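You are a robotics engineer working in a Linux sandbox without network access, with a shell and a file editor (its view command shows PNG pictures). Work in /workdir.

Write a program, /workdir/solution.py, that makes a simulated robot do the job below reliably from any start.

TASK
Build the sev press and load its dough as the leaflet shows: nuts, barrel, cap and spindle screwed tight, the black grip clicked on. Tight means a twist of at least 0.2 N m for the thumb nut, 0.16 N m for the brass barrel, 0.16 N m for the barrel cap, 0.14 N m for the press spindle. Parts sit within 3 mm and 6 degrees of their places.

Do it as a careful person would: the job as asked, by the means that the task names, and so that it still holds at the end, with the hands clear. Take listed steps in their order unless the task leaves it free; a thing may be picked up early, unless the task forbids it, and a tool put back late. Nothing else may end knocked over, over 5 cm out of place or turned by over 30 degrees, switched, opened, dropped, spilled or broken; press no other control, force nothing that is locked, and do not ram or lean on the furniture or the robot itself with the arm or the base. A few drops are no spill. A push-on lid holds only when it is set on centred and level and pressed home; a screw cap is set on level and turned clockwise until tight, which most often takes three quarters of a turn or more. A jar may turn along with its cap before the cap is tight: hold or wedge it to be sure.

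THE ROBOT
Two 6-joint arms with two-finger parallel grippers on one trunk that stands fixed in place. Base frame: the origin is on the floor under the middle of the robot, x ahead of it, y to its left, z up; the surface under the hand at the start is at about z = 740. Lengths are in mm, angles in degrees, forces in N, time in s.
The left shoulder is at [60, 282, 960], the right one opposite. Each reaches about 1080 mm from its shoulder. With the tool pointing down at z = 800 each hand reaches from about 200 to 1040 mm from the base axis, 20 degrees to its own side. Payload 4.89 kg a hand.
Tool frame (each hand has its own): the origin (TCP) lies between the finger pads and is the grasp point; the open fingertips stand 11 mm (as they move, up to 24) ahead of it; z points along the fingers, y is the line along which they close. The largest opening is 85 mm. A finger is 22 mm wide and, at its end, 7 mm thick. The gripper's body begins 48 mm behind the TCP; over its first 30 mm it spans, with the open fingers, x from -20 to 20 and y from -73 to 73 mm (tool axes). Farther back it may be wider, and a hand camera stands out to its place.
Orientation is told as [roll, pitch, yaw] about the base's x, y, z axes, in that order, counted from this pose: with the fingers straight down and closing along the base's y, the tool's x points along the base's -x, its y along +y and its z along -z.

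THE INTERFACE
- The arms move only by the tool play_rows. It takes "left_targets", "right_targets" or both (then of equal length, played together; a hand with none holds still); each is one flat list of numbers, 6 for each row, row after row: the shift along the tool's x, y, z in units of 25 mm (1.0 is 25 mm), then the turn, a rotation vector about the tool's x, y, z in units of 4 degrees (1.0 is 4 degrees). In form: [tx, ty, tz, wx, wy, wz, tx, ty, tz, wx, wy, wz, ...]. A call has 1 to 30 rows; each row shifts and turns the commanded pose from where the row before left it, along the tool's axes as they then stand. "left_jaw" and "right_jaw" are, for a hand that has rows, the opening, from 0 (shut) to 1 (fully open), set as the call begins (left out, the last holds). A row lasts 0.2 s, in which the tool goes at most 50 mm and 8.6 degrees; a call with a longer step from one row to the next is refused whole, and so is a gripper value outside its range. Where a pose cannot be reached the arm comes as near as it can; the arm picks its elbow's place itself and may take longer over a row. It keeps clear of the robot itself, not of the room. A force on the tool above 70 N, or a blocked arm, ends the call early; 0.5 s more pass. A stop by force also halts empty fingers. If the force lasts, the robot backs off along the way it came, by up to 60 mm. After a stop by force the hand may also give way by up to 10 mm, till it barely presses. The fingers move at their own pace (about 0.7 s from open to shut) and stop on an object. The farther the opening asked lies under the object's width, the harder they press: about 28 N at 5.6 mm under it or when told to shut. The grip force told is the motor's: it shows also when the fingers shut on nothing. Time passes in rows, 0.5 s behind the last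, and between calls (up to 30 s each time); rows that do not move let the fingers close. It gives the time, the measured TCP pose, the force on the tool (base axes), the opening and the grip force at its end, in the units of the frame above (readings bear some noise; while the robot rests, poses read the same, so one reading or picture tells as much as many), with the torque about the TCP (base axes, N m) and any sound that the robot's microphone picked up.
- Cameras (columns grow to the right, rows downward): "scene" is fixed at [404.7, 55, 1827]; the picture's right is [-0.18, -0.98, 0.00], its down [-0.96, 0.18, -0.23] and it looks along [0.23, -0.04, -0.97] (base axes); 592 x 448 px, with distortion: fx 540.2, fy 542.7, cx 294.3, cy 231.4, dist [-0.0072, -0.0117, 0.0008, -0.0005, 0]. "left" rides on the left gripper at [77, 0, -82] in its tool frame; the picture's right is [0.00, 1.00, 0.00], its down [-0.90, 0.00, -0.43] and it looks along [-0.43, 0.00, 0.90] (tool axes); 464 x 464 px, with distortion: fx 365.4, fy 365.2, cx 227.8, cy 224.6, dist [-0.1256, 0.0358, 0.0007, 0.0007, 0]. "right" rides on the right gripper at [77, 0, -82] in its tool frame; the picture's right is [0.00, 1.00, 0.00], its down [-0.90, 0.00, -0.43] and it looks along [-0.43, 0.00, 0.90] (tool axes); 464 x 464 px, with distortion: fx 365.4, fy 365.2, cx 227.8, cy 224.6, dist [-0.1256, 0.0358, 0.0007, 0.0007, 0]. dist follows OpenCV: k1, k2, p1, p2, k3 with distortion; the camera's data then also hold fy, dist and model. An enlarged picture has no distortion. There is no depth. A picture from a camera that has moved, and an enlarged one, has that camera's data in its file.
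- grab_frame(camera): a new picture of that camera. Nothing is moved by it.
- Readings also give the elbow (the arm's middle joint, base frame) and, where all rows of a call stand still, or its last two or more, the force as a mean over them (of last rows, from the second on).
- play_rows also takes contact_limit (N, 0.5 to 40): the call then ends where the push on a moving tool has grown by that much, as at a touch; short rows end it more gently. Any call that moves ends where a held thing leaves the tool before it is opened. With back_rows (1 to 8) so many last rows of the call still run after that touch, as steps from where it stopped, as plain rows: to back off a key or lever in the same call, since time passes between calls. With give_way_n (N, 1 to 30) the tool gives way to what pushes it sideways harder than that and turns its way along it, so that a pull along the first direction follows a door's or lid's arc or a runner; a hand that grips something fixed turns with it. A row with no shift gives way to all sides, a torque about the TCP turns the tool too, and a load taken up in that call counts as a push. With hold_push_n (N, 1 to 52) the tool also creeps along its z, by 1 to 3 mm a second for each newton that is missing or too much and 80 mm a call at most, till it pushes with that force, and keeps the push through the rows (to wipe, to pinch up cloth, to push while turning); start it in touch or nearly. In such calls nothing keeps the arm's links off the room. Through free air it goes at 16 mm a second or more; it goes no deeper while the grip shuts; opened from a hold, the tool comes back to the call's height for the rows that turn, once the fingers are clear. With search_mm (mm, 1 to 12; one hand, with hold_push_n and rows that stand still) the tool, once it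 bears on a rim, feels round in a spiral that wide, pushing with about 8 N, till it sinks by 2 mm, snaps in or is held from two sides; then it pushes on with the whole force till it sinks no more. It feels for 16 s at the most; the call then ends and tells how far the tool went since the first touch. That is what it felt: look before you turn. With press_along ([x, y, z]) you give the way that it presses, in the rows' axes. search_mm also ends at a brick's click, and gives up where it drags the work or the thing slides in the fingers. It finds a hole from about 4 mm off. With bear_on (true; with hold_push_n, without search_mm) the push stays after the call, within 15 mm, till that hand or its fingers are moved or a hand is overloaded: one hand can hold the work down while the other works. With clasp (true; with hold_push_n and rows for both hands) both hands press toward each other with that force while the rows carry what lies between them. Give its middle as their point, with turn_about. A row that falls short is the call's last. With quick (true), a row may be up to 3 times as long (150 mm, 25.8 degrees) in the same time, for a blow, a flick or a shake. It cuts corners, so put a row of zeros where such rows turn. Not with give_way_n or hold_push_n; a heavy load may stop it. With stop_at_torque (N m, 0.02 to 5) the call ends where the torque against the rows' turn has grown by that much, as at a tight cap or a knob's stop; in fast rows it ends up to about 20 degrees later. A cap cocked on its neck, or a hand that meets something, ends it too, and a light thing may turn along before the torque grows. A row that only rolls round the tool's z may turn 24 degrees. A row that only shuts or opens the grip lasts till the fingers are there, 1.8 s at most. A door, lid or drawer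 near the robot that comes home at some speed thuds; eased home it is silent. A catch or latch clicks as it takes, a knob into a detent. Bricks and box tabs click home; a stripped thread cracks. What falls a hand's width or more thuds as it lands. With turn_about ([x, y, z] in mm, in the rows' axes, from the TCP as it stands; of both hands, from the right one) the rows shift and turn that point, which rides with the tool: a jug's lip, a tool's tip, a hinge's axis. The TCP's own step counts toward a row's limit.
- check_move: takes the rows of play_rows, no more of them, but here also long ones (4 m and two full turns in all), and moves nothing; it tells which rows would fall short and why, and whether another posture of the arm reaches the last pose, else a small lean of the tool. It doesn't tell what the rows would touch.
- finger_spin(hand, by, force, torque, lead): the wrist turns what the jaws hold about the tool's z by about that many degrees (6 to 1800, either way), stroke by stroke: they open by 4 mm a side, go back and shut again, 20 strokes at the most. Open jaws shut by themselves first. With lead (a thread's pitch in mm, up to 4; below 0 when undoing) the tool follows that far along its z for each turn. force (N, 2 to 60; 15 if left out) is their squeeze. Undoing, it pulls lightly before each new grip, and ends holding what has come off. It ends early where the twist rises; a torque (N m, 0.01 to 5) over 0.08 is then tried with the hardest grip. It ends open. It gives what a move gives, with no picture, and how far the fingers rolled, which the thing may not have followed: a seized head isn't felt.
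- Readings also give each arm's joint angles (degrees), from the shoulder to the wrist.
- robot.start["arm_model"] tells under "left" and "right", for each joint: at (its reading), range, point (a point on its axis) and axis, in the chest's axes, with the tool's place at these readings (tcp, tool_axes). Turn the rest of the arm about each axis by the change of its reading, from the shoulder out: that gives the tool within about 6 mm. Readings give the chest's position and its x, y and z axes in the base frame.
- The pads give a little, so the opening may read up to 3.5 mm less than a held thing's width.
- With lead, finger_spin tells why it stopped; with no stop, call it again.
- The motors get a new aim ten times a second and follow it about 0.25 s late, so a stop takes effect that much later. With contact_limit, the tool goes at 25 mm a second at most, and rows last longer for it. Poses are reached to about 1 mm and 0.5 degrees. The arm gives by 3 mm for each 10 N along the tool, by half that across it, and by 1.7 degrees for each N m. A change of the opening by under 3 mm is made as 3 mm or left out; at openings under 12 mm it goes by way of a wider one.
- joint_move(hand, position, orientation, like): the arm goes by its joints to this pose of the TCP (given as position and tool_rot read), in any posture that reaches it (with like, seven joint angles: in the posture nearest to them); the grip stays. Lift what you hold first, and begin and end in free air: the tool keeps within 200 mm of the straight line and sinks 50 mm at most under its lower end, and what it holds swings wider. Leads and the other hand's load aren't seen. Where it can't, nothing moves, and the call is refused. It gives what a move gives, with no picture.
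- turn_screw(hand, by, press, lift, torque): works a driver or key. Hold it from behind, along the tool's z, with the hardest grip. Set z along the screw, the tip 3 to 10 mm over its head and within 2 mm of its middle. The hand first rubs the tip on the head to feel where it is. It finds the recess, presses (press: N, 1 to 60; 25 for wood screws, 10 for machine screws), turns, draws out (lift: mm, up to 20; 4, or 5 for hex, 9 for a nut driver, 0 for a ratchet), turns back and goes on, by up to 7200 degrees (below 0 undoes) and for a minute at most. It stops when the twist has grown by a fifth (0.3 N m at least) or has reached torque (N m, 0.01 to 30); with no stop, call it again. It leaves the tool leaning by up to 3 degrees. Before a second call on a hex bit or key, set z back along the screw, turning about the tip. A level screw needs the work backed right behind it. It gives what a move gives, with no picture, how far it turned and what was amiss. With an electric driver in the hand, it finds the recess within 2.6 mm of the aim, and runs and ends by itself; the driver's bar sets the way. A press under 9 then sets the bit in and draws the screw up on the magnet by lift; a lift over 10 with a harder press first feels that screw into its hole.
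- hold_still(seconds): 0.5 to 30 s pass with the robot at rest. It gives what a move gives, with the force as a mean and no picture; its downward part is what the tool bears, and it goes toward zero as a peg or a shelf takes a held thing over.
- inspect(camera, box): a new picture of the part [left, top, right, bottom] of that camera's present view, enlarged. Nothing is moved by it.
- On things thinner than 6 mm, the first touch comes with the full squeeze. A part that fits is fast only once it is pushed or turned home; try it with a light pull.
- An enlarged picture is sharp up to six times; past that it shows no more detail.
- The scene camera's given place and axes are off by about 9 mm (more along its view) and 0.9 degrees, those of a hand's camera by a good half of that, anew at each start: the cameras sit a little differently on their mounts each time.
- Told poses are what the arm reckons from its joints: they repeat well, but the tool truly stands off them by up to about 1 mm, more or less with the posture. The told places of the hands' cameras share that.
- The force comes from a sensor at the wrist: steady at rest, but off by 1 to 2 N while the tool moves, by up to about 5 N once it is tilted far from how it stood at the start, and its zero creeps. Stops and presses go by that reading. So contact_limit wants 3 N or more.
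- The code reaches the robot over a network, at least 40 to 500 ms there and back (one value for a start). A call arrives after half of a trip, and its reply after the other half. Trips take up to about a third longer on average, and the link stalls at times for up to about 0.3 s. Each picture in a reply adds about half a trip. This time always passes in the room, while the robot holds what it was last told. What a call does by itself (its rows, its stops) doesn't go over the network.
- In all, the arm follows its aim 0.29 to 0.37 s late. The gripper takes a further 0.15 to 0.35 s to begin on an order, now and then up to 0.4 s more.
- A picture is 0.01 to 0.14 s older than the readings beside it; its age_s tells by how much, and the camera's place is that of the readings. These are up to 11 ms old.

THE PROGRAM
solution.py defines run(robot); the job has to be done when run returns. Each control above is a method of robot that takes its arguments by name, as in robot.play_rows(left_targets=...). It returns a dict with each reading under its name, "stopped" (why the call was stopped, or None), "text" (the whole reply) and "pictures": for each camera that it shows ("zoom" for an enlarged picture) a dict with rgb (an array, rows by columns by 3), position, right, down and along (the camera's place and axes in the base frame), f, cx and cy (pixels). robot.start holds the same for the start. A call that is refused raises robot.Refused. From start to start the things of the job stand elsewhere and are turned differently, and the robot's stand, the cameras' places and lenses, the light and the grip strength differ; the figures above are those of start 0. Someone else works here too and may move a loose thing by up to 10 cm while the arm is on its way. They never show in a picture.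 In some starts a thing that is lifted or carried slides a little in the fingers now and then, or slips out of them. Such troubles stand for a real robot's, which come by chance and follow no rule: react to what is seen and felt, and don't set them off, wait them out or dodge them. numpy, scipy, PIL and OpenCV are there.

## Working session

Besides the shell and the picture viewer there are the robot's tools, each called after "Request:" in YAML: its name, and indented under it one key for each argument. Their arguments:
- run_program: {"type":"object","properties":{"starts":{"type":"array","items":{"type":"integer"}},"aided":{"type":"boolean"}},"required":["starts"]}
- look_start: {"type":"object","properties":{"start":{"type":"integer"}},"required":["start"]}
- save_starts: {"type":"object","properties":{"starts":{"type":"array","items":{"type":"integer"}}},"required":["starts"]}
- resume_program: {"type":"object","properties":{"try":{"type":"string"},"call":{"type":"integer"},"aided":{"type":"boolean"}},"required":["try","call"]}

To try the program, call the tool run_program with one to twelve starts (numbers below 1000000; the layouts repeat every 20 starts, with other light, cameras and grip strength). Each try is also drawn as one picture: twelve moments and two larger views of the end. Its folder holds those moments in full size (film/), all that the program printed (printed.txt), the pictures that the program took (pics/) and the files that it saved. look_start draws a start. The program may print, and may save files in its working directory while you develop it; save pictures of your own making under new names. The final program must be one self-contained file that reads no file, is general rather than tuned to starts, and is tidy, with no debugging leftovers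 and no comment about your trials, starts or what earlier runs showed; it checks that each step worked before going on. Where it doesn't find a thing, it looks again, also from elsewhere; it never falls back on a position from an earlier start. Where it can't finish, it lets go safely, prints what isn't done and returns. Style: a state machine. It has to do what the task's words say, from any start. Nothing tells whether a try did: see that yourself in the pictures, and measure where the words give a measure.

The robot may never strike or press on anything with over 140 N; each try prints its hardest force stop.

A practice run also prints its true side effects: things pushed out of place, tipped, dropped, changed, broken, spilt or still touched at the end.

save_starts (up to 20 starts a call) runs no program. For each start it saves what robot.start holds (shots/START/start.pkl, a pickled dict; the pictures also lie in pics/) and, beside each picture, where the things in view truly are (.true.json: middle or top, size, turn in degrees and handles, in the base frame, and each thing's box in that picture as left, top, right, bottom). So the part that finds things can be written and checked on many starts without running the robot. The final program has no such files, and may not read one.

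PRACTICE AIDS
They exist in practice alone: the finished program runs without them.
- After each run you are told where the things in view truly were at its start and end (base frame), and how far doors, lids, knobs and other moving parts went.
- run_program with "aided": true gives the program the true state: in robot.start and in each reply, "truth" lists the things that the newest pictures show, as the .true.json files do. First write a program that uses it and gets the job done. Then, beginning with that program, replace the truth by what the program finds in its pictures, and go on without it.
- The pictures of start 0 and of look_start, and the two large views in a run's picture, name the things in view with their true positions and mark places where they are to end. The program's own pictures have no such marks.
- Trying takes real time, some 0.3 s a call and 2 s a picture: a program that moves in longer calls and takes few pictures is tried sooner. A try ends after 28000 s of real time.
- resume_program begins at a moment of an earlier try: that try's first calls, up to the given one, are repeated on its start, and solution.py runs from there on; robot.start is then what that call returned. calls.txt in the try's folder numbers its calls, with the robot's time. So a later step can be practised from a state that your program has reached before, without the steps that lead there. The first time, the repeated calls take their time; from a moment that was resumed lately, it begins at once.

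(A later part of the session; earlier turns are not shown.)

Request:
run_program:
  starts: [201,204,207,208,210,211,213,214,216,219]

```text
start 201: the program ran to its end; ended at 1099 s after 563 calls; force stops 0; side effects: none; picture: runs/036_start201/film.png
truly, at the start (base frame, mm): press base middle [753.0, 146.0, 774.0], turned -88.0 degrees; catch dish middle [815.0, 310.0, 761.0], turned -90.0 degrees; leg sleeve middle [683.0, 310.0, 770.0], turned 170.0 degrees; leg sleeve middle [720.0, 323.0, 770.0], turned 148.0 degrees; leg sleeve middle [847.0, 374.0, 770.0], turned -102.0 degrees; three-armed cradle middle [691.0, 516.0, 756.0], turned -12.0 degrees; steel die middle [611.0, -56.0, 755.0], turned -47.0 degrees; dough roll middle [747.0, -254.0, 768.0], turned 178.0 degrees; white piston middle [725.0, -45.0, 760.0], turned -90.0 degrees; thumb nut middle [613.0, 246.0, 752.0], turned 4.0 degrees; thumb nut middle [625.0, 350.0, 756.0], turned -90.0 degrees; thumb nut middle [625.0, 410.0, 756.0], turned -90.0 degrees; brass barrel middle [875.0, -158.0, 780.0], turned -134.0 degrees; barrel cap middle [651.0, -148.0, 759.0], turned 88.0 degrees; press spindle middle [854.0, -31.0, 759.0], turned -21.0 degrees; black hand grip middle [460.0, -164.0, 753.0], turned 49.0 degrees
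truly, at the end (base frame, mm): press base middle [752.0, 146.0, 774.0], turned -88.0 degrees; catch dish middle [752.0, 146.0, 764.0], turned -87.0 degrees; leg sleeve middle [812.0, 148.0, 773.0], turned 144.0 degrees; leg sleeve middle [724.0, 93.0, 773.0], turned 78.0 degrees; leg sleeve middle [720.0, 197.0, 773.0], turned -72.0 degrees; three-armed cradle middle [767.0, 147.0, 801.0], turned -88.0 degrees; thumb nut middle [812.0, 148.0, 809.0], turned 109.0 degrees; thumb nut middle [724.0, 93.0, 809.0], turned -120.0 degrees; thumb nut middle [720.0, 197.0, 809.0], turned -116.0 degrees; brass barrel middle [752.0, 146.0, 836.0], turned -100.0 degrees; barrel cap middle [752.0, 146.0, 871.0], turned 112.0 degrees; press spindle middle [752.0, 146.0, 900.0], turned 31.0 degrees; black hand grip middle [752.0, 146.0, 937.0], turned 77.0 degrees; yellow t-shirt middle [683.0, -491.0, 772.0], its own corners (two of the hem, then the upper outer ends) [[604.0, -495.0, 741.0], [676.0, -487.0, 741.0], [732.0, -589.0, 741.0], [628.0, -414.0, 741.0]], the middle of its top edge [767.0, -514.0, 745.0], 21% lying open; leg board middle [730.0, 395.0, 748.0], turned -90.0 degrees
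catch dish: fitted
leg sleeve: fitted
leg sleeve: fitted
leg sleeve: fitted
cradle: fitted
thumb nut: fitted
thumb nut: fitted
thumb nut: fitted
steel die: fitted
brass barrel: fitted
dough roll: fitted
white piston: fitted
barrel cap: fitted
press spindle: fitted
black hand grip: fitted
The press is built and loaded.

start 204: the program ran to its end; ended at 856 s after 497 calls; force stops 0; side effects: none; picture: runs/036_start204/film.png
truly, at the start (base frame, mm): press base middle [639.0, 84.0, 774.0], turned -104.0 degrees; catch dish middle [715.0, 260.0, 761.0], turned -90.0 degrees; leg sleeve middle [630.0, 252.0, 770.0], turned 34.0 degrees; leg sleeve middle [585.0, 295.0, 770.0], turned -90.0 degrees; leg sleeve middle [592.0, 435.0, 770.0], turned -50.0 degrees; three-armed cradle middle [696.0, 422.0, 764.0], turned -6.0 degrees; steel die middle [535.0, -95.0, 755.0], turned -90.0 degrees; dough roll middle [639.0, -262.0, 768.0], turned -41.0 degrees; white piston middle [604.0, -91.0, 760.0], turned -29.0 degrees; thumb nut middle [546.0, 222.0, 756.0], turned 2.0 degrees; thumb nut middle [525.0, 300.0, 756.0], turned -90.0 degrees; thumb nut middle [522.0, 394.0, 756.0], turned 10.0 degrees; brass barrel middle [742.0, -213.0, 782.0], turned 134.0 degrees; barrel cap middle [556.0, -182.0, 759.0], turned -96.0 degrees; press spindle middle [723.0, -63.0, 759.0], turned 17.0 degrees; black hand grip middle [399.0, -176.0, 753.0], turned -109.0 degrees
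truly, at the end (base frame, mm): press base middle [639.0, 84.0, 774.0], turned -104.0 degrees; catch dish middle [639.0, 84.0, 764.0], turned -95.0 degrees; leg sleeve middle [597.0, 41.0, 773.0], turned -11.0 degrees; leg sleeve middle [697.0, 69.0, 773.0], turned -139.0 degrees; leg sleeve middle [622.0, 142.0, 773.0], turned -55.0 degrees; three-armed cradle middle [635.0, 99.0, 801.0], turned 16.0 degrees; thumb nut middle [597.0, 41.0, 809.0], turned -29.0 degrees; thumb nut middle [697.0, 70.0, 809.0], turned -121.0 degrees; thumb nut middle [622.0, 142.0, 809.0], turned -29.0 degrees; brass barrel middle [639.0, 84.0, 836.0], turned 173.0 degrees; barrel cap middle [639.0, 84.0, 872.0], turned -71.0 degrees; black hand grip middle [639.0, 84.0, 937.0], turned -89.0 degrees; yellow t-shirt middle [583.0, -541.0, 772.0], its own corners (two of the hem, then the upper outer ends) [[504.0, -545.0, 741.0], [576.0, -537.0, 741.0], [632.0, -639.0, 741.0], [528.0, -464.0, 741.0]], the middle of its top edge [667.0, -564.0, 745.0], 21% lying open; blue napkin middle [592.0, 668.0, 765.0], its own corners [[550.0, 676.0, 741.0], [588.0, 778.0, 741.0], [542.0, 687.0, 789.0], [657.0, 544.0, 743.0]], 21% lying open; leg board middle [630.0, 345.0, 748.0], turned -90.0 degrees
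catch dish: fitted
leg sleeve: fitted
leg sleeve: fitted
leg sleeve: fitted
cradle: fitted
thumb nut: fitted
thumb nut: fitted
thumb nut: fitted
steel die: fitted
brass barrel: fitted
dough roll: fitted
white piston: fitted
barrel cap: fitted
press spindle: fitted
black hand grip: fitted
The press is built and loaded.

start 207: the program ran to its end; ended at 1235 s after 621 calls; force stops 0; side effects: none; picture: runs/036_start207/film.png
truly, at the start (base frame, mm): press base middle [633.0, 91.0, 774.0], turned -98.0 degrees; catch dish middle [673.0, 295.0, 761.0], turned -153.0 degrees; leg sleeve middle [499.0, 402.0, 770.0], turned 102.0 degrees; leg sleeve middle [581.0, 307.0, 770.0], turned 48.0 degrees; leg sleeve middle [587.0, 345.0, 770.0], turned -90.0 degrees; three-armed cradle middle [682.0, 445.0, 761.0], turned 21.0 degrees; steel die middle [535.0, -95.0, 755.0], turned -90.0 degrees; dough roll middle [644.0, -167.0, 768.0], turned -106.0 degrees; white piston middle [625.0, -95.0, 760.0], turned -90.0 degrees; thumb nut middle [528.0, 235.0, 756.0], turned -90.0 degrees; thumb nut middle [527.0, 295.0, 756.0], turned -90.0 degrees; thumb nut middle [527.0, 355.0, 756.0], turned -90.0 degrees; brass barrel middle [745.0, -190.0, 782.0], turned 23.0 degrees; barrel cap middle [563.0, -175.0, 759.0], turned 98.0 degrees; press spindle middle [722.0, -58.0, 760.0], turned 167.0 degrees; black hand grip middle [376.0, -217.0, 753.0], turned 53.0 degrees
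truly, at the end (base frame, mm): press base middle [633.0, 91.0, 774.0], turned -98.0 degrees; catch dish middle [633.0, 91.0, 764.0], turned -161.0 degrees; leg sleeve middle [611.0, 146.0, 773.0], turned 106.0 degrees; leg sleeve middle [693.0, 83.0, 773.0], turned 8.0 degrees; leg sleeve middle [597.0, 44.0, 773.0], turned -134.0 degrees; three-armed cradle middle [628.0, 105.0, 801.0], turned 23.0 degrees; thumb nut middle [610.0, 147.0, 809.0], turned -111.0 degrees; thumb nut middle [693.0, 83.0, 809.0], turned -95.0 degrees; thumb nut middle [596.0, 44.0, 809.0], turned -136.0 degrees; brass barrel middle [633.0, 91.0, 835.0], turned 44.0 degrees; barrel cap middle [633.0, 91.0, 871.0], turned 125.0 degrees; press spindle middle [633.0, 91.0, 900.0], turned -30.0 degrees; black hand grip middle [633.0, 91.0, 937.0], turned 98.0 degrees; yellow t-shirt middle [583.0, -540.0, 772.0], its own corners (two of the hem, then the upper outer ends) [[504.0, -545.0, 741.0], [576.0, -537.0, 741.0], [632.0, -639.0, 741.0], [528.0, -463.0, 741.0]], the middle of its top edge [667.0, -564.0, 745.0], 21% lying open; blue napkin middle [591.0, 668.0, 765.0], its own corners [[550.0, 676.0, 741.0], [588.0, 778.0, 741.0], [542.0, 687.0, 789.0], [657.0, 544.0, 743.0]], 21% lying open; leg board middle [632.0, 340.0, 748.0], turned -90.0 degrees
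catch dish: fitted
leg sleeve: fitted
leg sleeve: fitted
leg sleeve: fitted
cradle: fitted
thumb nut: fitted
thumb nut: fitted
thumb nut: fitted
steel die: fitted
brass barrel: fitted
dough roll: fitted
white piston: fitted
barrel cap: fitted
press spindle: it is not where it was seen
press spindle: fitted
black hand grip: a move was stopped (stopped in row 13 (right hand): the held thing left the tool; the commanded pose is now the measured one)
black hand grip: fitted
The press is built and loaded.

start 208: the program ran to its end; ended at 956 s after 549 calls; force stops 0; side effects: none; picture: runs/036_start208/film.png
truly, at the start (base frame, mm): press base middle [667.0, 21.0, 774.0], turned -102.0 degrees; catch dish middle [765.0, 224.0, 761.0], turned -86.0 degrees; leg sleeve middle [637.0, 195.0, 770.0], turned -86.0 degrees; leg sleeve middle [638.0, 374.0, 770.0], turned 0.0 degrees; leg sleeve middle [701.0, 268.0, 770.0], turned 93.0 degrees; three-armed cradle middle [759.0, 401.0, 762.0], turned -148.0 degrees; steel die middle [602.0, -138.0, 755.0], turned -100.0 degrees; dough roll middle [659.0, -222.0, 768.0], turned -157.0 degrees; white piston middle [675.0, -145.0, 760.0], turned -90.0 degrees; thumb nut middle [588.0, 170.0, 756.0], turned 78.0 degrees; thumb nut middle [573.0, 251.0, 756.0], turned -86.0 degrees; thumb nut middle [537.0, 351.0, 756.0], turned 84.0 degrees; brass barrel middle [807.0, -305.0, 782.0], turned 21.0 degrees; barrel cap middle [557.0, -225.0, 759.0], turned 41.0 degrees; press spindle middle [770.0, -145.0, 783.0], turned -90.0 degrees; black hand grip middle [460.0, -347.0, 753.0], turned -29.0 degrees
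truly, at the end (base frame, mm): press base middle [667.0, 21.0, 774.0], turned -101.0 degrees; catch dish middle [667.0, 21.0, 764.0], turned -94.0 degrees; leg sleeve middle [627.0, -24.0, 773.0], turned -94.0 degrees; leg sleeve middle [648.0, 78.0, 773.0], turned 11.0 degrees; leg sleeve middle [726.0, 9.0, 773.0], turned 51.0 degrees; three-armed cradle middle [657.0, 9.0, 801.0], turned 138.0 degrees; thumb nut middle [648.0, 78.0, 809.0], turned 63.0 degrees; thumb nut middle [628.0, -24.0, 809.0], turned -116.0 degrees; thumb nut middle [726.0, 9.0, 809.0], turned 43.0 degrees; brass barrel middle [667.0, 21.0, 836.0], turned 50.0 degrees; barrel cap middle [667.0, 21.0, 871.0], turned 68.0 degrees; black hand grip middle [667.0, 21.0, 937.0], turned 3.0 degrees; yellow t-shirt middle [633.0, -591.0, 772.0], its own corners (two of the hem, then the upper outer ends) [[554.0, -595.0, 741.0], [626.0, -587.0, 741.0], [682.0, -689.0, 741.0], [578.0, -514.0, 741.0]], the middle of its top edge [717.0, -614.0, 745.0], 21% lying open; blue napkin middle [642.0, 618.0, 765.0], its own corners [[600.0, 626.0, 741.0], [638.0, 728.0, 741.0], [592.0, 637.0, 789.0], [707.0, 494.0, 743.0]], 21% lying open; leg board middle [675.0, 303.0, 748.0], turned -86.0 degrees
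catch dish: fitted
leg sleeve: fitted
leg sleeve: a move was stopped (stopped in row 5 (left hand): the held thing left the tool; the commanded pose is now the measured one)
catch dish: fitted
leg sleeve: fitted
leg sleeve: fitted
cradle: fitted
thumb nut: fitted
thumb nut: fitted
thumb nut: fitted
steel die: fitted
brass barrel: fitted
dough roll: fitted
white piston: fitted
barrel cap: fitted
press spindle: fitted
black hand grip: fitted
The press is built and loaded.

start 210: the program ran to its end; ended at 964 s after 533 calls; force stops 0; side effects: none; picture: runs/036_start210/film.png
truly, at the start (base frame, mm): press base middle [750.0, 98.0, 774.0], turned -87.0 degrees; catch dish middle [815.0, 260.0, 761.0], turned -90.0 degrees; leg sleeve middle [676.0, 255.0, 770.0], turned 160.0 degrees; leg sleeve middle [750.0, 267.0, 770.0], turned 38.0 degrees; leg sleeve middle [678.0, 301.0, 770.0], turned 94.0 degrees; three-armed cradle middle [824.0, 412.0, 761.0], turned -128.0 degrees; steel die middle [604.0, -97.0, 755.0], turned -38.0 degrees; dough roll middle [909.0, -182.0, 759.0], turned -88.0 degrees; white piston middle [803.0, -37.0, 756.0], turned 17.0 degrees; thumb nut middle [625.0, 240.0, 756.0], turned -90.0 degrees; thumb nut middle [625.0, 300.0, 756.0], turned -90.0 degrees; thumb nut middle [625.0, 342.0, 756.0], turned -21.0 degrees; brass barrel middle [676.0, -263.0, 782.0], turned 87.0 degrees; barrel cap middle [640.0, -185.0, 759.0], turned -90.0 degrees; press spindle middle [767.0, -96.0, 760.0], turned 36.0 degrees; black hand grip middle [561.0, -223.0, 753.0], turned 88.0 degrees
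truly, at the end (base frame, mm): press base middle [750.0, 98.0, 774.0], turned -87.0 degrees; catch dish middle [750.0, 98.0, 764.0], turned -83.0 degrees; leg sleeve middle [809.0, 101.0, 773.0], turned 143.0 degrees; leg sleeve middle [723.0, 44.0, 773.0], turned 19.0 degrees; leg sleeve middle [718.0, 148.0, 773.0], turned 122.0 degrees; three-armed cradle middle [743.0, 84.0, 801.0], turned 153.0 degrees; thumb nut middle [717.0, 148.0, 809.0], turned -103.0 degrees; thumb nut middle [810.0, 101.0, 809.0], turned -100.0 degrees; thumb nut middle [723.0, 44.0, 809.0], turned -53.0 degrees; brass barrel middle [750.0, 98.0, 835.0], turned 121.0 degrees; barrel cap middle [750.0, 98.0, 871.0], turned -59.0 degrees; press spindle middle [750.0, 98.0, 900.0], turned 33.0 degrees; black hand grip middle [750.0, 98.0, 937.0], turned 108.0 degrees; yellow t-shirt middle [683.0, -541.0, 772.0], its own corners (two of the hem, then the upper outer ends) [[604.0, -545.0, 741.0], [676.0, -537.0, 741.0], [732.0, -639.0, 741.0], [628.0, -464.0, 741.0]], the middle of its top edge [767.0, -564.0, 745.0], 21% lying open; blue napkin middle [692.0, 668.0, 765.0], its own corners [[650.0, 676.0, 741.0], [688.0, 778.0, 741.0], [642.0, 687.0, 789.0], [757.0, 544.0, 743.0]], 21% lying open; leg board middle [730.0, 345.0, 748.0], turned -90.0 degrees
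catch dish: fitted
leg sleeve: fitted
leg sleeve: fitted
leg sleeve: fitted
cradle: fitted
thumb nut: fitted
thumb nut: fitted
thumb nut: fitted
steel die: fitted
brass barrel: fitted
dough roll: fitted
white piston: fitted
barrel cap: fitted
press spindle: fitted
black hand grip: fitted
The press is built and loaded.

start 211: the program ran to its end; ended at 954 s after 558 calls; force stops 0; side effects: none; picture: runs/036_start211/film.png
truly, at the start (base frame, mm): press base middle [707.0, 81.0, 774.0], turned 45.0 degrees; catch dish middle [815.0, 260.0, 761.0], turned -90.0 degrees; leg sleeve middle [628.0, 431.0, 770.0], turned -9.0 degrees; leg sleeve middle [769.0, 335.0, 770.0], turned 175.0 degrees; leg sleeve middle [681.0, 393.0, 770.0], turned 66.0 degrees; three-armed cradle middle [819.0, 449.0, 762.0], turned 62.0 degrees; steel die middle [618.0, -88.0, 755.0], turned -16.0 degrees; dough roll middle [711.0, -192.0, 768.0], turned 74.0 degrees; white piston middle [739.0, -98.0, 760.0], turned -72.0 degrees; thumb nut middle [625.0, 240.0, 756.0], turned -90.0 degrees; thumb nut middle [625.0, 300.0, 756.0], turned -90.0 degrees; thumb nut middle [729.0, 253.0, 756.0], turned -41.0 degrees; brass barrel middle [659.0, -282.0, 782.0], turned -138.0 degrees; barrel cap middle [640.0, -185.0, 759.0], turned -90.0 degrees; press spindle middle [849.0, -66.0, 760.0], turned -79.0 degrees; black hand grip middle [538.0, -250.0, 753.0], turned -34.0 degrees
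truly, at the end (base frame, mm): press base middle [707.0, 81.0, 774.0], turned 44.0 degrees; catch dish middle [707.0, 81.0, 764.0], turned -79.0 degrees; leg sleeve middle [765.0, 96.0, 773.0], turned 9.0 degrees; leg sleeve middle [665.0, 123.0, 773.0], turned 98.0 degrees; leg sleeve middle [691.0, 23.0, 773.0], turned 41.0 degrees; three-armed cradle middle [696.0, 92.0, 801.0], turned 44.0 degrees; steel die middle [707.0, 81.0, 808.0], turned -9.0 degrees; white piston middle [707.0, 81.0, 854.0], turned -54.0 degrees; thumb nut middle [665.0, 124.0, 809.0], turned -105.0 degrees; thumb nut middle [765.0, 96.0, 809.0], turned -104.0 degrees; thumb nut middle [690.0, 23.0, 809.0], turned -76.0 degrees; brass barrel middle [707.0, 81.0, 835.0], turned -29.0 degrees; barrel cap middle [707.0, 81.0, 871.0], turned -67.0 degrees; black hand grip middle [707.0, 81.0, 937.0], turned -15.0 degrees; yellow t-shirt middle [683.0, -541.0, 772.0], its own corners (two of the hem, then the upper outer ends) [[604.0, -545.0, 741.0], [676.0, -537.0, 741.0], [732.0, -639.0, 741.0], [628.0, -464.0, 741.0]], the middle of its top edge [767.0, -564.0, 745.0], 21% lying open; blue napkin middle [692.0, 668.0, 765.0], its own corners [[650.0, 676.0, 741.0], [688.0, 778.0, 741.0], [642.0, 687.0, 789.0], [757.0, 544.0, 743.0]], 21% lying open
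catch dish: fitted
leg sleeve: fitted
leg sleeve: fitted
leg sleeve: fitted
cradle: fitted
thumb nut: fitted
thumb nut: fitted
thumb nut: fitted
steel die: fitted
brass barrel: a move was stopped (stopped in row 10 (right hand): the held thing left the tool; the commanded pose is now the measured one)
steel die: fitted
brass barrel: fitted
dough roll: fitted
white piston: fitted
barrel cap: fitted
press spindle: fitted
black hand grip: fitted
The press is built and loaded.

start 213: the program ran to its end; ended at 982 s after 516 calls; force stops 0; side effects: none; picture: runs/036_start213/film.png
truly, at the start (base frame, mm): press base middle [675.0, 2.0, 774.0], turned -94.0 degrees; catch dish middle [765.0, 210.0, 761.0], turned -90.0 degrees; leg sleeve middle [664.0, 192.0, 770.0], turned 177.0 degrees; leg sleeve middle [587.0, 366.0, 770.0], turned -172.0 degrees; leg sleeve middle [639.0, 383.0, 770.0], turned 113.0 degrees; three-armed cradle middle [753.0, 364.0, 763.0], turned -136.0 degrees; steel die middle [585.0, -145.0, 755.0], turned -90.0 degrees; dough roll middle [744.0, -348.0, 768.0], turned 124.0 degrees; white piston middle [675.0, -145.0, 760.0], turned -90.0 degrees; thumb nut middle [600.0, 209.0, 756.0], turned -4.0 degrees; thumb nut middle [575.0, 250.0, 756.0], turned -90.0 degrees; thumb nut middle [575.0, 310.0, 756.0], turned -90.0 degrees; brass barrel middle [801.0, -240.0, 782.0], turned 73.0 degrees; barrel cap middle [601.0, -221.0, 759.0], turned -69.0 degrees; press spindle middle [749.0, -133.0, 759.0], turned 5.0 degrees; black hand grip middle [536.0, -344.0, 759.0], turned 145.0 degrees
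truly, at the end (base frame, mm): press base middle [675.0, 3.0, 774.0], turned -94.0 degrees; catch dish middle [674.0, 2.0, 764.0], turned -91.0 degrees; leg sleeve middle [735.0, -1.0, 773.0], turned 153.0 degrees; leg sleeve middle [642.0, -47.0, 773.0], turned 153.0 degrees; leg sleeve middle [649.0, 57.0, 773.0], turned 135.0 degrees; three-armed cradle middle [667.0, -9.0, 801.0], turned 146.0 degrees; thumb nut middle [649.0, 57.0, 809.0], turned -17.0 degrees; thumb nut middle [642.0, -47.0, 809.0], turned -109.0 degrees; thumb nut middle [735.0, -1.0, 809.0], turned -125.0 degrees; brass barrel middle [675.0, 3.0, 835.0], turned 91.0 degrees; barrel cap middle [675.0, 3.0, 871.0], turned -41.0 degrees; press spindle middle [675.0, 3.0, 900.0], turned -23.0 degrees; black hand grip middle [675.0, 3.0, 937.0], turned 176.0 degrees; yellow t-shirt middle [633.0, -590.0, 772.0], its own corners (two of the hem, then the upper outer ends) [[554.0, -595.0, 741.0], [626.0, -587.0, 741.0], [682.0, -689.0, 741.0], [579.0, -513.0, 741.0]], the middle of its top edge [717.0, -613.0, 745.0], 21% lying open; blue napkin middle [641.0, 618.0, 765.0], its own corners [[600.0, 626.0, 741.0], [638.0, 728.0, 741.0], [592.0, 637.0, 789.0], [707.0, 494.0, 743.0]], 21% lying open; leg board middle [679.0, 295.0, 748.0], turned -90.0 degrees
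catch dish: fitted
leg sleeve: fitted
leg sleeve: fitted
leg sleeve: fitted
cradle: fitted
thumb nut: fitted
thumb nut: fitted
thumb nut: fitted
steel die: fitted
brass barrel: fitted
dough roll: fitted
white piston: fitted
barrel cap: fitted
press spindle: fitted
black hand grip: fitted
The press is built and loaded.

start 214: the program ran to its end; ended at 915 s after 506 calls; force stops 0; side effects: none; picture: runs/036_start214/film.png
truly, at the start (base frame, mm): press base middle [619.0, 5.0, 774.0], turned -94.0 degrees; catch dish middle [715.0, 160.0, 761.0], turned -90.0 degrees; leg sleeve middle [629.0, 158.0, 770.0], turned -52.0 degrees; leg sleeve middle [598.0, 334.0, 770.0], turned -86.0 degrees; leg sleeve middle [584.0, 283.0, 770.0], turned -148.0 degrees; three-armed cradle middle [727.0, 337.0, 761.0], turned 82.0 degrees; steel die middle [488.0, -173.0, 753.0], turned -17.0 degrees; dough roll middle [643.0, -313.0, 768.0], turned -111.0 degrees; white piston middle [550.0, -428.0, 758.0], turned 84.0 degrees; thumb nut middle [525.0, 140.0, 756.0], turned -90.0 degrees; thumb nut middle [525.0, 200.0, 756.0], turned -90.0 degrees; thumb nut middle [501.0, 334.0, 756.0], turned 135.0 degrees; brass barrel middle [778.0, -320.0, 779.0], turned 11.0 degrees; barrel cap middle [540.0, -285.0, 759.0], turned -90.0 degrees; press spindle middle [738.0, -156.0, 754.0], turned 34.0 degrees; black hand grip middle [406.0, -321.0, 753.0], turned 16.0 degrees
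truly, at the end (base frame, mm): press base middle [618.0, 5.0, 774.0], turned -94.0 degrees; catch dish middle [618.0, 5.0, 764.0], turned -79.0 degrees; leg sleeve middle [678.0, 0.0, 773.0], turned -74.0 degrees; leg sleeve middle [592.0, 60.0, 773.0], turned -70.0 degrees; leg sleeve middle [584.0, -44.0, 773.0], turned -179.0 degrees; three-armed cradle middle [611.0, 19.0, 801.0], turned 25.0 degrees; thumb nut middle [584.0, -44.0, 809.0], turned -126.0 degrees; thumb nut middle [592.0, 59.0, 809.0], turned -107.0 degrees; thumb nut middle [678.0, 0.0, 809.0], turned 101.0 degrees; brass barrel middle [618.0, 5.0, 835.0], turned 38.0 degrees; barrel cap middle [618.0, 5.0, 871.0], turned -56.0 degrees; press spindle middle [618.0, 5.0, 900.0], turned 71.0 degrees; black hand grip middle [618.0, 5.0, 937.0], turned 41.0 degrees; blue napkin middle [592.0, 568.0, 765.0], its own corners [[550.0, 576.0, 741.0], [588.0, 678.0, 741.0], [542.0, 587.0, 789.0], [657.0, 444.0, 743.0]], 21% lying open; yellow t-shirt middle [583.0, -641.0, 772.0], its own corners (two of the hem, then the upper outer ends) [[504.0, -645.0, 741.0], [576.0, -637.0, 741.0], [632.0, -739.0, 741.0], [528.0, -564.0, 741.0]], the middle of its top edge [667.0, -664.0, 745.0], 21% lying open; barrel board middle [630.0, -285.0, 754.0], turned -90.0 degrees
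catch dish: fitted
leg sleeve: fitted
leg sleeve: fitted
leg sleeve: fitted
cradle: fitted
thumb nut: fitted
thumb nut: fitted
thumb nut: fitted
steel die: fitted
brass barrel: fitted
dough roll: fitted
white piston: fitted
barrel cap: fitted
press spindle: fitted
black hand grip: fitted
The press is built and loaded.

start 216: the program ran to its end; ended at 912 s after 520 calls; force stops 0; side effects: none; picture: runs/036_start216/film.png
truly, at the start (base frame, mm): press base middle [703.0, 129.0, 774.0], turned 90.0 degrees; catch dish middle [654.0, 494.0, 761.0], turned -97.0 degrees; leg sleeve middle [695.0, 559.0, 748.0], turned 3.0 degrees; leg sleeve middle [823.0, 497.0, 770.0], turned 52.0 degrees; leg sleeve middle [674.0, 365.0, 770.0], turned 75.0 degrees; three-armed cradle middle [780.0, 399.0, 764.0], turned 1.0 degrees; steel die middle [635.0, -45.0, 755.0], turned -90.0 degrees; dough roll middle [717.0, -255.0, 768.0], turned -173.0 degrees; white piston middle [725.0, -45.0, 760.0], turned -90.0 degrees; thumb nut middle [625.0, 290.0, 756.0], turned -90.0 degrees; thumb nut middle [625.0, 350.0, 756.0], turned -90.0 degrees; thumb nut middle [587.0, 424.0, 752.0], turned 9.0 degrees; brass barrel middle [752.0, -135.0, 782.0], turned -61.0 degrees; barrel cap middle [663.0, -155.0, 759.0], turned -10.0 degrees; press spindle middle [845.0, 2.0, 754.0], turned 81.0 degrees; black hand grip middle [551.0, -256.0, 753.0], turned -38.0 degrees
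truly, at the end (base frame, mm): press base middle [703.0, 128.0, 774.0], turned 90.0 degrees; catch dish middle [703.0, 127.0, 764.0], turned -122.0 degrees; leg sleeve middle [733.0, 180.0, 773.0], turned 69.0 degrees; leg sleeve middle [734.0, 76.0, 773.0], turned 17.0 degrees; leg sleeve middle [644.0, 128.0, 773.0], turned 41.0 degrees; three-armed cradle middle [711.0, 140.0, 801.0], turned -30.0 degrees; thumb nut middle [734.0, 76.0, 809.0], turned -119.0 degrees; thumb nut middle [643.0, 128.0, 809.0], turned -119.0 degrees; thumb nut middle [733.0, 180.0, 809.0], turned -14.0 degrees; brass barrel middle [704.0, 127.0, 835.0], turned -39.0 degrees; barrel cap middle [704.0, 127.0, 871.0], turned 7.0 degrees; press spindle middle [704.0, 127.0, 900.0], turned 109.0 degrees; black hand grip middle [704.0, 127.0, 937.0], turned -14.0 degrees; yellow t-shirt middle [683.0, -491.0, 772.0], its own corners (two of the hem, then the upper outer ends) [[604.0, -495.0, 741.0], [676.0, -487.0, 741.0], [732.0, -589.0, 741.0], [628.0, -414.0, 741.0]], the middle of its top edge [767.0, -514.0, 745.0], 21% lying open; leg board middle [730.0, 395.0, 748.0], turned -90.0 degrees
catch dish: fitted
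leg sleeve: fitted
leg sleeve: fitted
leg sleeve: fitted
cradle: fitted
thumb nut: fitted
thumb nut: fitted
thumb nut: fitted
steel die: fitted
brass barrel: fitted
dough roll: fitted
white piston: fitted
barrel cap: fitted
press spindle: fitted
black hand grip: fitted
The press is built and loaded.

start 219: the program ran to its end; ended at 959 s after 512 calls; force stops 0; side effects: none; picture: runs/036_start219/film.png
truly, at the start (base frame, mm): press base middle [738.0, -40.0, 774.0], turned -80.0 degrees; catch dish middle [815.0, 160.0, 761.0], turned -90.0 degrees; leg sleeve middle [723.0, 147.0, 770.0], turned -158.0 degrees; leg sleeve middle [748.0, 220.0, 770.0], turned 81.0 degrees; leg sleeve middle [647.0, 333.0, 770.0], turned -164.0 degrees; three-armed cradle middle [823.0, 351.0, 762.0], turned -173.0 degrees; steel die middle [658.0, -207.0, 755.0], turned 111.0 degrees; dough roll middle [807.0, -371.0, 768.0], turned 46.0 degrees; white piston middle [725.0, -195.0, 760.0], turned -90.0 degrees; thumb nut middle [621.0, 119.0, 756.0], turned 21.0 degrees; thumb nut middle [625.0, 200.0, 756.0], turned -90.0 degrees; thumb nut middle [625.0, 260.0, 756.0], turned -90.0 degrees; brass barrel middle [729.0, -322.0, 782.0], turned 102.0 degrees; barrel cap middle [640.0, -285.0, 759.0], turned -90.0 degrees; press spindle middle [796.0, -200.0, 759.0], turned 151.0 degrees; black hand grip middle [522.0, -388.0, 753.0], turned -19.0 degrees
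truly, at the end (base frame, mm): press base middle [738.0, -41.0, 774.0], turned -80.0 degrees; catch dish middle [738.0, -41.0, 764.0], turned -134.0 degrees; leg sleeve middle [797.0, -30.0, 773.0], turned -163.0 degrees; leg sleeve middle [699.0, 4.0, 773.0], turned 8.0 degrees; leg sleeve middle [718.0, -97.0, 773.0], turned 169.0 degrees; three-armed cradle middle [733.0, -55.0, 801.0], turned 161.0 degrees; white piston middle [738.0, -42.0, 854.0], turned -80.0 degrees; thumb nut middle [797.0, -30.0, 809.0], turned 5.0 degrees; thumb nut middle [718.0, -97.0, 809.0], turned -130.0 degrees; thumb nut middle [699.0, 5.0, 809.0], turned -120.0 degrees; brass barrel middle [738.0, -41.0, 835.0], turned 131.0 degrees; barrel cap middle [738.0, -41.0, 871.0], turned -60.0 degrees; press spindle middle [738.0, -41.0, 900.0], turned -23.0 degrees; black hand grip middle [738.0, -41.0, 937.0], turned 11.0 degrees; blue napkin middle [691.0, 568.0, 765.0], its own corners [[650.0, 576.0, 741.0], [688.0, 678.0, 741.0], [642.0, 587.0, 789.0], [757.0, 444.0, 743.0]], 21% lying open; yellow t-shirt middle [683.0, -640.0, 772.0], its own corners (two of the hem, then the upper outer ends) [[604.0, -645.0, 741.0], [676.0, -637.0, 741.0], [732.0, -739.0, 741.0], [629.0, -563.0, 741.0]], the middle of its top edge [767.0, -663.0, 745.0], 21% lying open
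catch dish: fitted
leg sleeve: fitted
leg sleeve: fitted
leg sleeve: fitted
cradle: fitted
thumb nut: fitted
thumb nut: fitted
thumb nut: fitted
steel die: fitted
brass barrel: fitted
dough roll: fitted
white piston: fitted
barrel cap: fitted
press spindle: fitted
black hand grip: fitted
The press is built and loaded.
```

```bash
cd /workdir; md5sum solution.py final_036.py runs/036_start201/solution.py; python inner.py 036_start201:752:146 036_start204:639:84 036_start207:633:91 036_start208:667:21 036_start210:750:98 036_start211:707:81 036_start213:675:3 036_start214:618:5 036_start216:704:127 036_start219:738:-41
```

```text
191889ac5de83a22a85a432c539b168b  solution.py
191889ac5de83a22a85a432c539b168b  final_036.py
191889ac5de83a22a85a432c539b168b  runs/036_start201/solution.py
```

View /workdir/v/a.png

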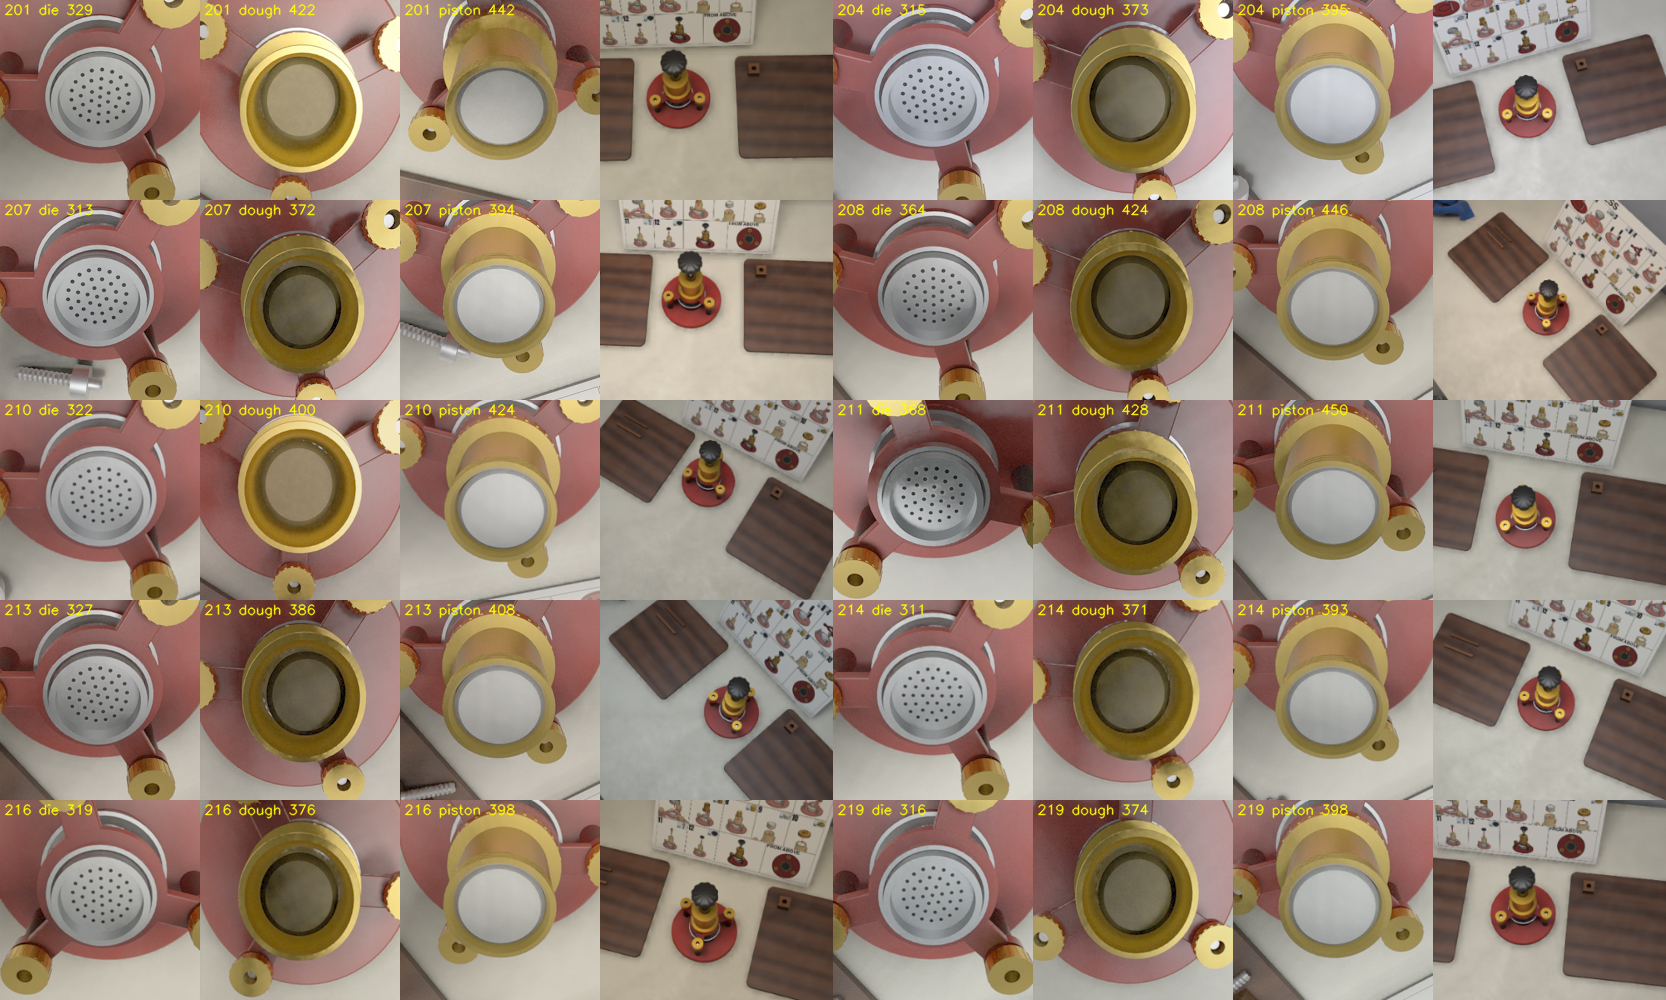

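```bash
cd /workdir; grep -n "#" solution.py | grep -iv "^[0-9]*:# -----" | cut -c1-150; echo; grep -nic "trial\|debug\|layout\|earlier run" solution.py; grep -n "print(" solution.py; md5sum solution.py
```

```text
98:SOFT, ROUND = "soft", "round"  # mark corners of a profile that show no edge, or one only against the background
120:        self.field = np.where(inside, -nearest, nearest)  # the signed distance over height and radius
241:        self.period = period  # degrees after which it looks the same again; 0 for round things
305:REVERSIBLE = (SLEEVE, DOUGH, PISTON)  # alike at both ends
503:        matched, count = np.zeros(4), np.zeros(4)  # for edges that face each of four ways
590:        self.load = None  # the item in the fingers, its pose given in the tool's frame
592:        self.missed = []  # poses that the arm did not get to, or where a grasp came to nothing
594:    # What the arm knows of itself
661:    # Moving
753:    # Looking
784:CLEAR_SCORE = 0.5  # a find from afar that scores more is hardly ever wrong
785:SUNK = 6.0  # a fit that lies deeper than this under the ground is wrong
934:        if colour == "pale":  # pale things show only by edges that face all ways
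1083:OVER_ALL_PARTS = TABLE_HEIGHT + 76  # no loose part reaches higher, wherever it may have been moved
1098:        self.press = Item(BASE, Pose())  # all that is built so far, as one thing
1099:        self.built = [(BASE, np.zeros(3))]  # each of its parts, and where that sits in the base's frame
1173:                    return [pose for leg in legs for pose in leg + leg[-1:]]  # a pause keeps each corner sharp
1272:    guesses = [base.pose @ Pose(R=turn(EZ, yaw)) for yaw in range(-60, 60)]  # only the faint studs tell the yaw
1279:Band = collections.namedtuple("Band", "width height depth")  # where the pads take a part, and how deep at best
1499:            lengthwise = 10 * load.shape.can_lie * abs(part.pose.axis[0])  # either hand can stand it up from the side
1515:MOST_VISITS = 12  # to any one state, for any one step
1516:DOUGH_OPENING = 34.5  # holds it lightly, and does not spoil it even if the fingers overshoot
1533:        self.failed = None  # the state in which the last setback came
1534:        self.at = None  # where over the base the part has been offered to its seat
1535:        self.turned = 0.0  # since its thread took
1536:        self.fast = False  # screwed tight or clicked on
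1537:        self.unsure = False  # whether things may lie elsewhere than they were last seen
1538:        self.knocked = False  # whether the part may have hit the one below it
1552:            except Exception as trouble:  # a setback, a refused call, or pictures that nothing can be made of
1556:    # Helpers
1639:        if shape is DOUGH:  # the grip bends its outline
1653:    # Finding
1686:        self.parked = {self.arms[0]}  # the survey ends with it well aside
1749:    # Moving a part
1907:    # Fastening
2010:    # Checking, and getting out of trouble
2019:            if shape is DOUGH:  # it shows only from straight above the barrel

0
1553:                print(f"{self.step.shape.name if self.steps else 'end'}: {trouble}")
2050:        print(f"{self.step.shape.name}: fitted")
2084:        print("The press is built and loaded.")
2095:        print("Not done:", ", ".join(step.shape.name for step in self.steps) or "clearing the hands")
191889ac5de83a22a85a432c539b168b  solution.py
```

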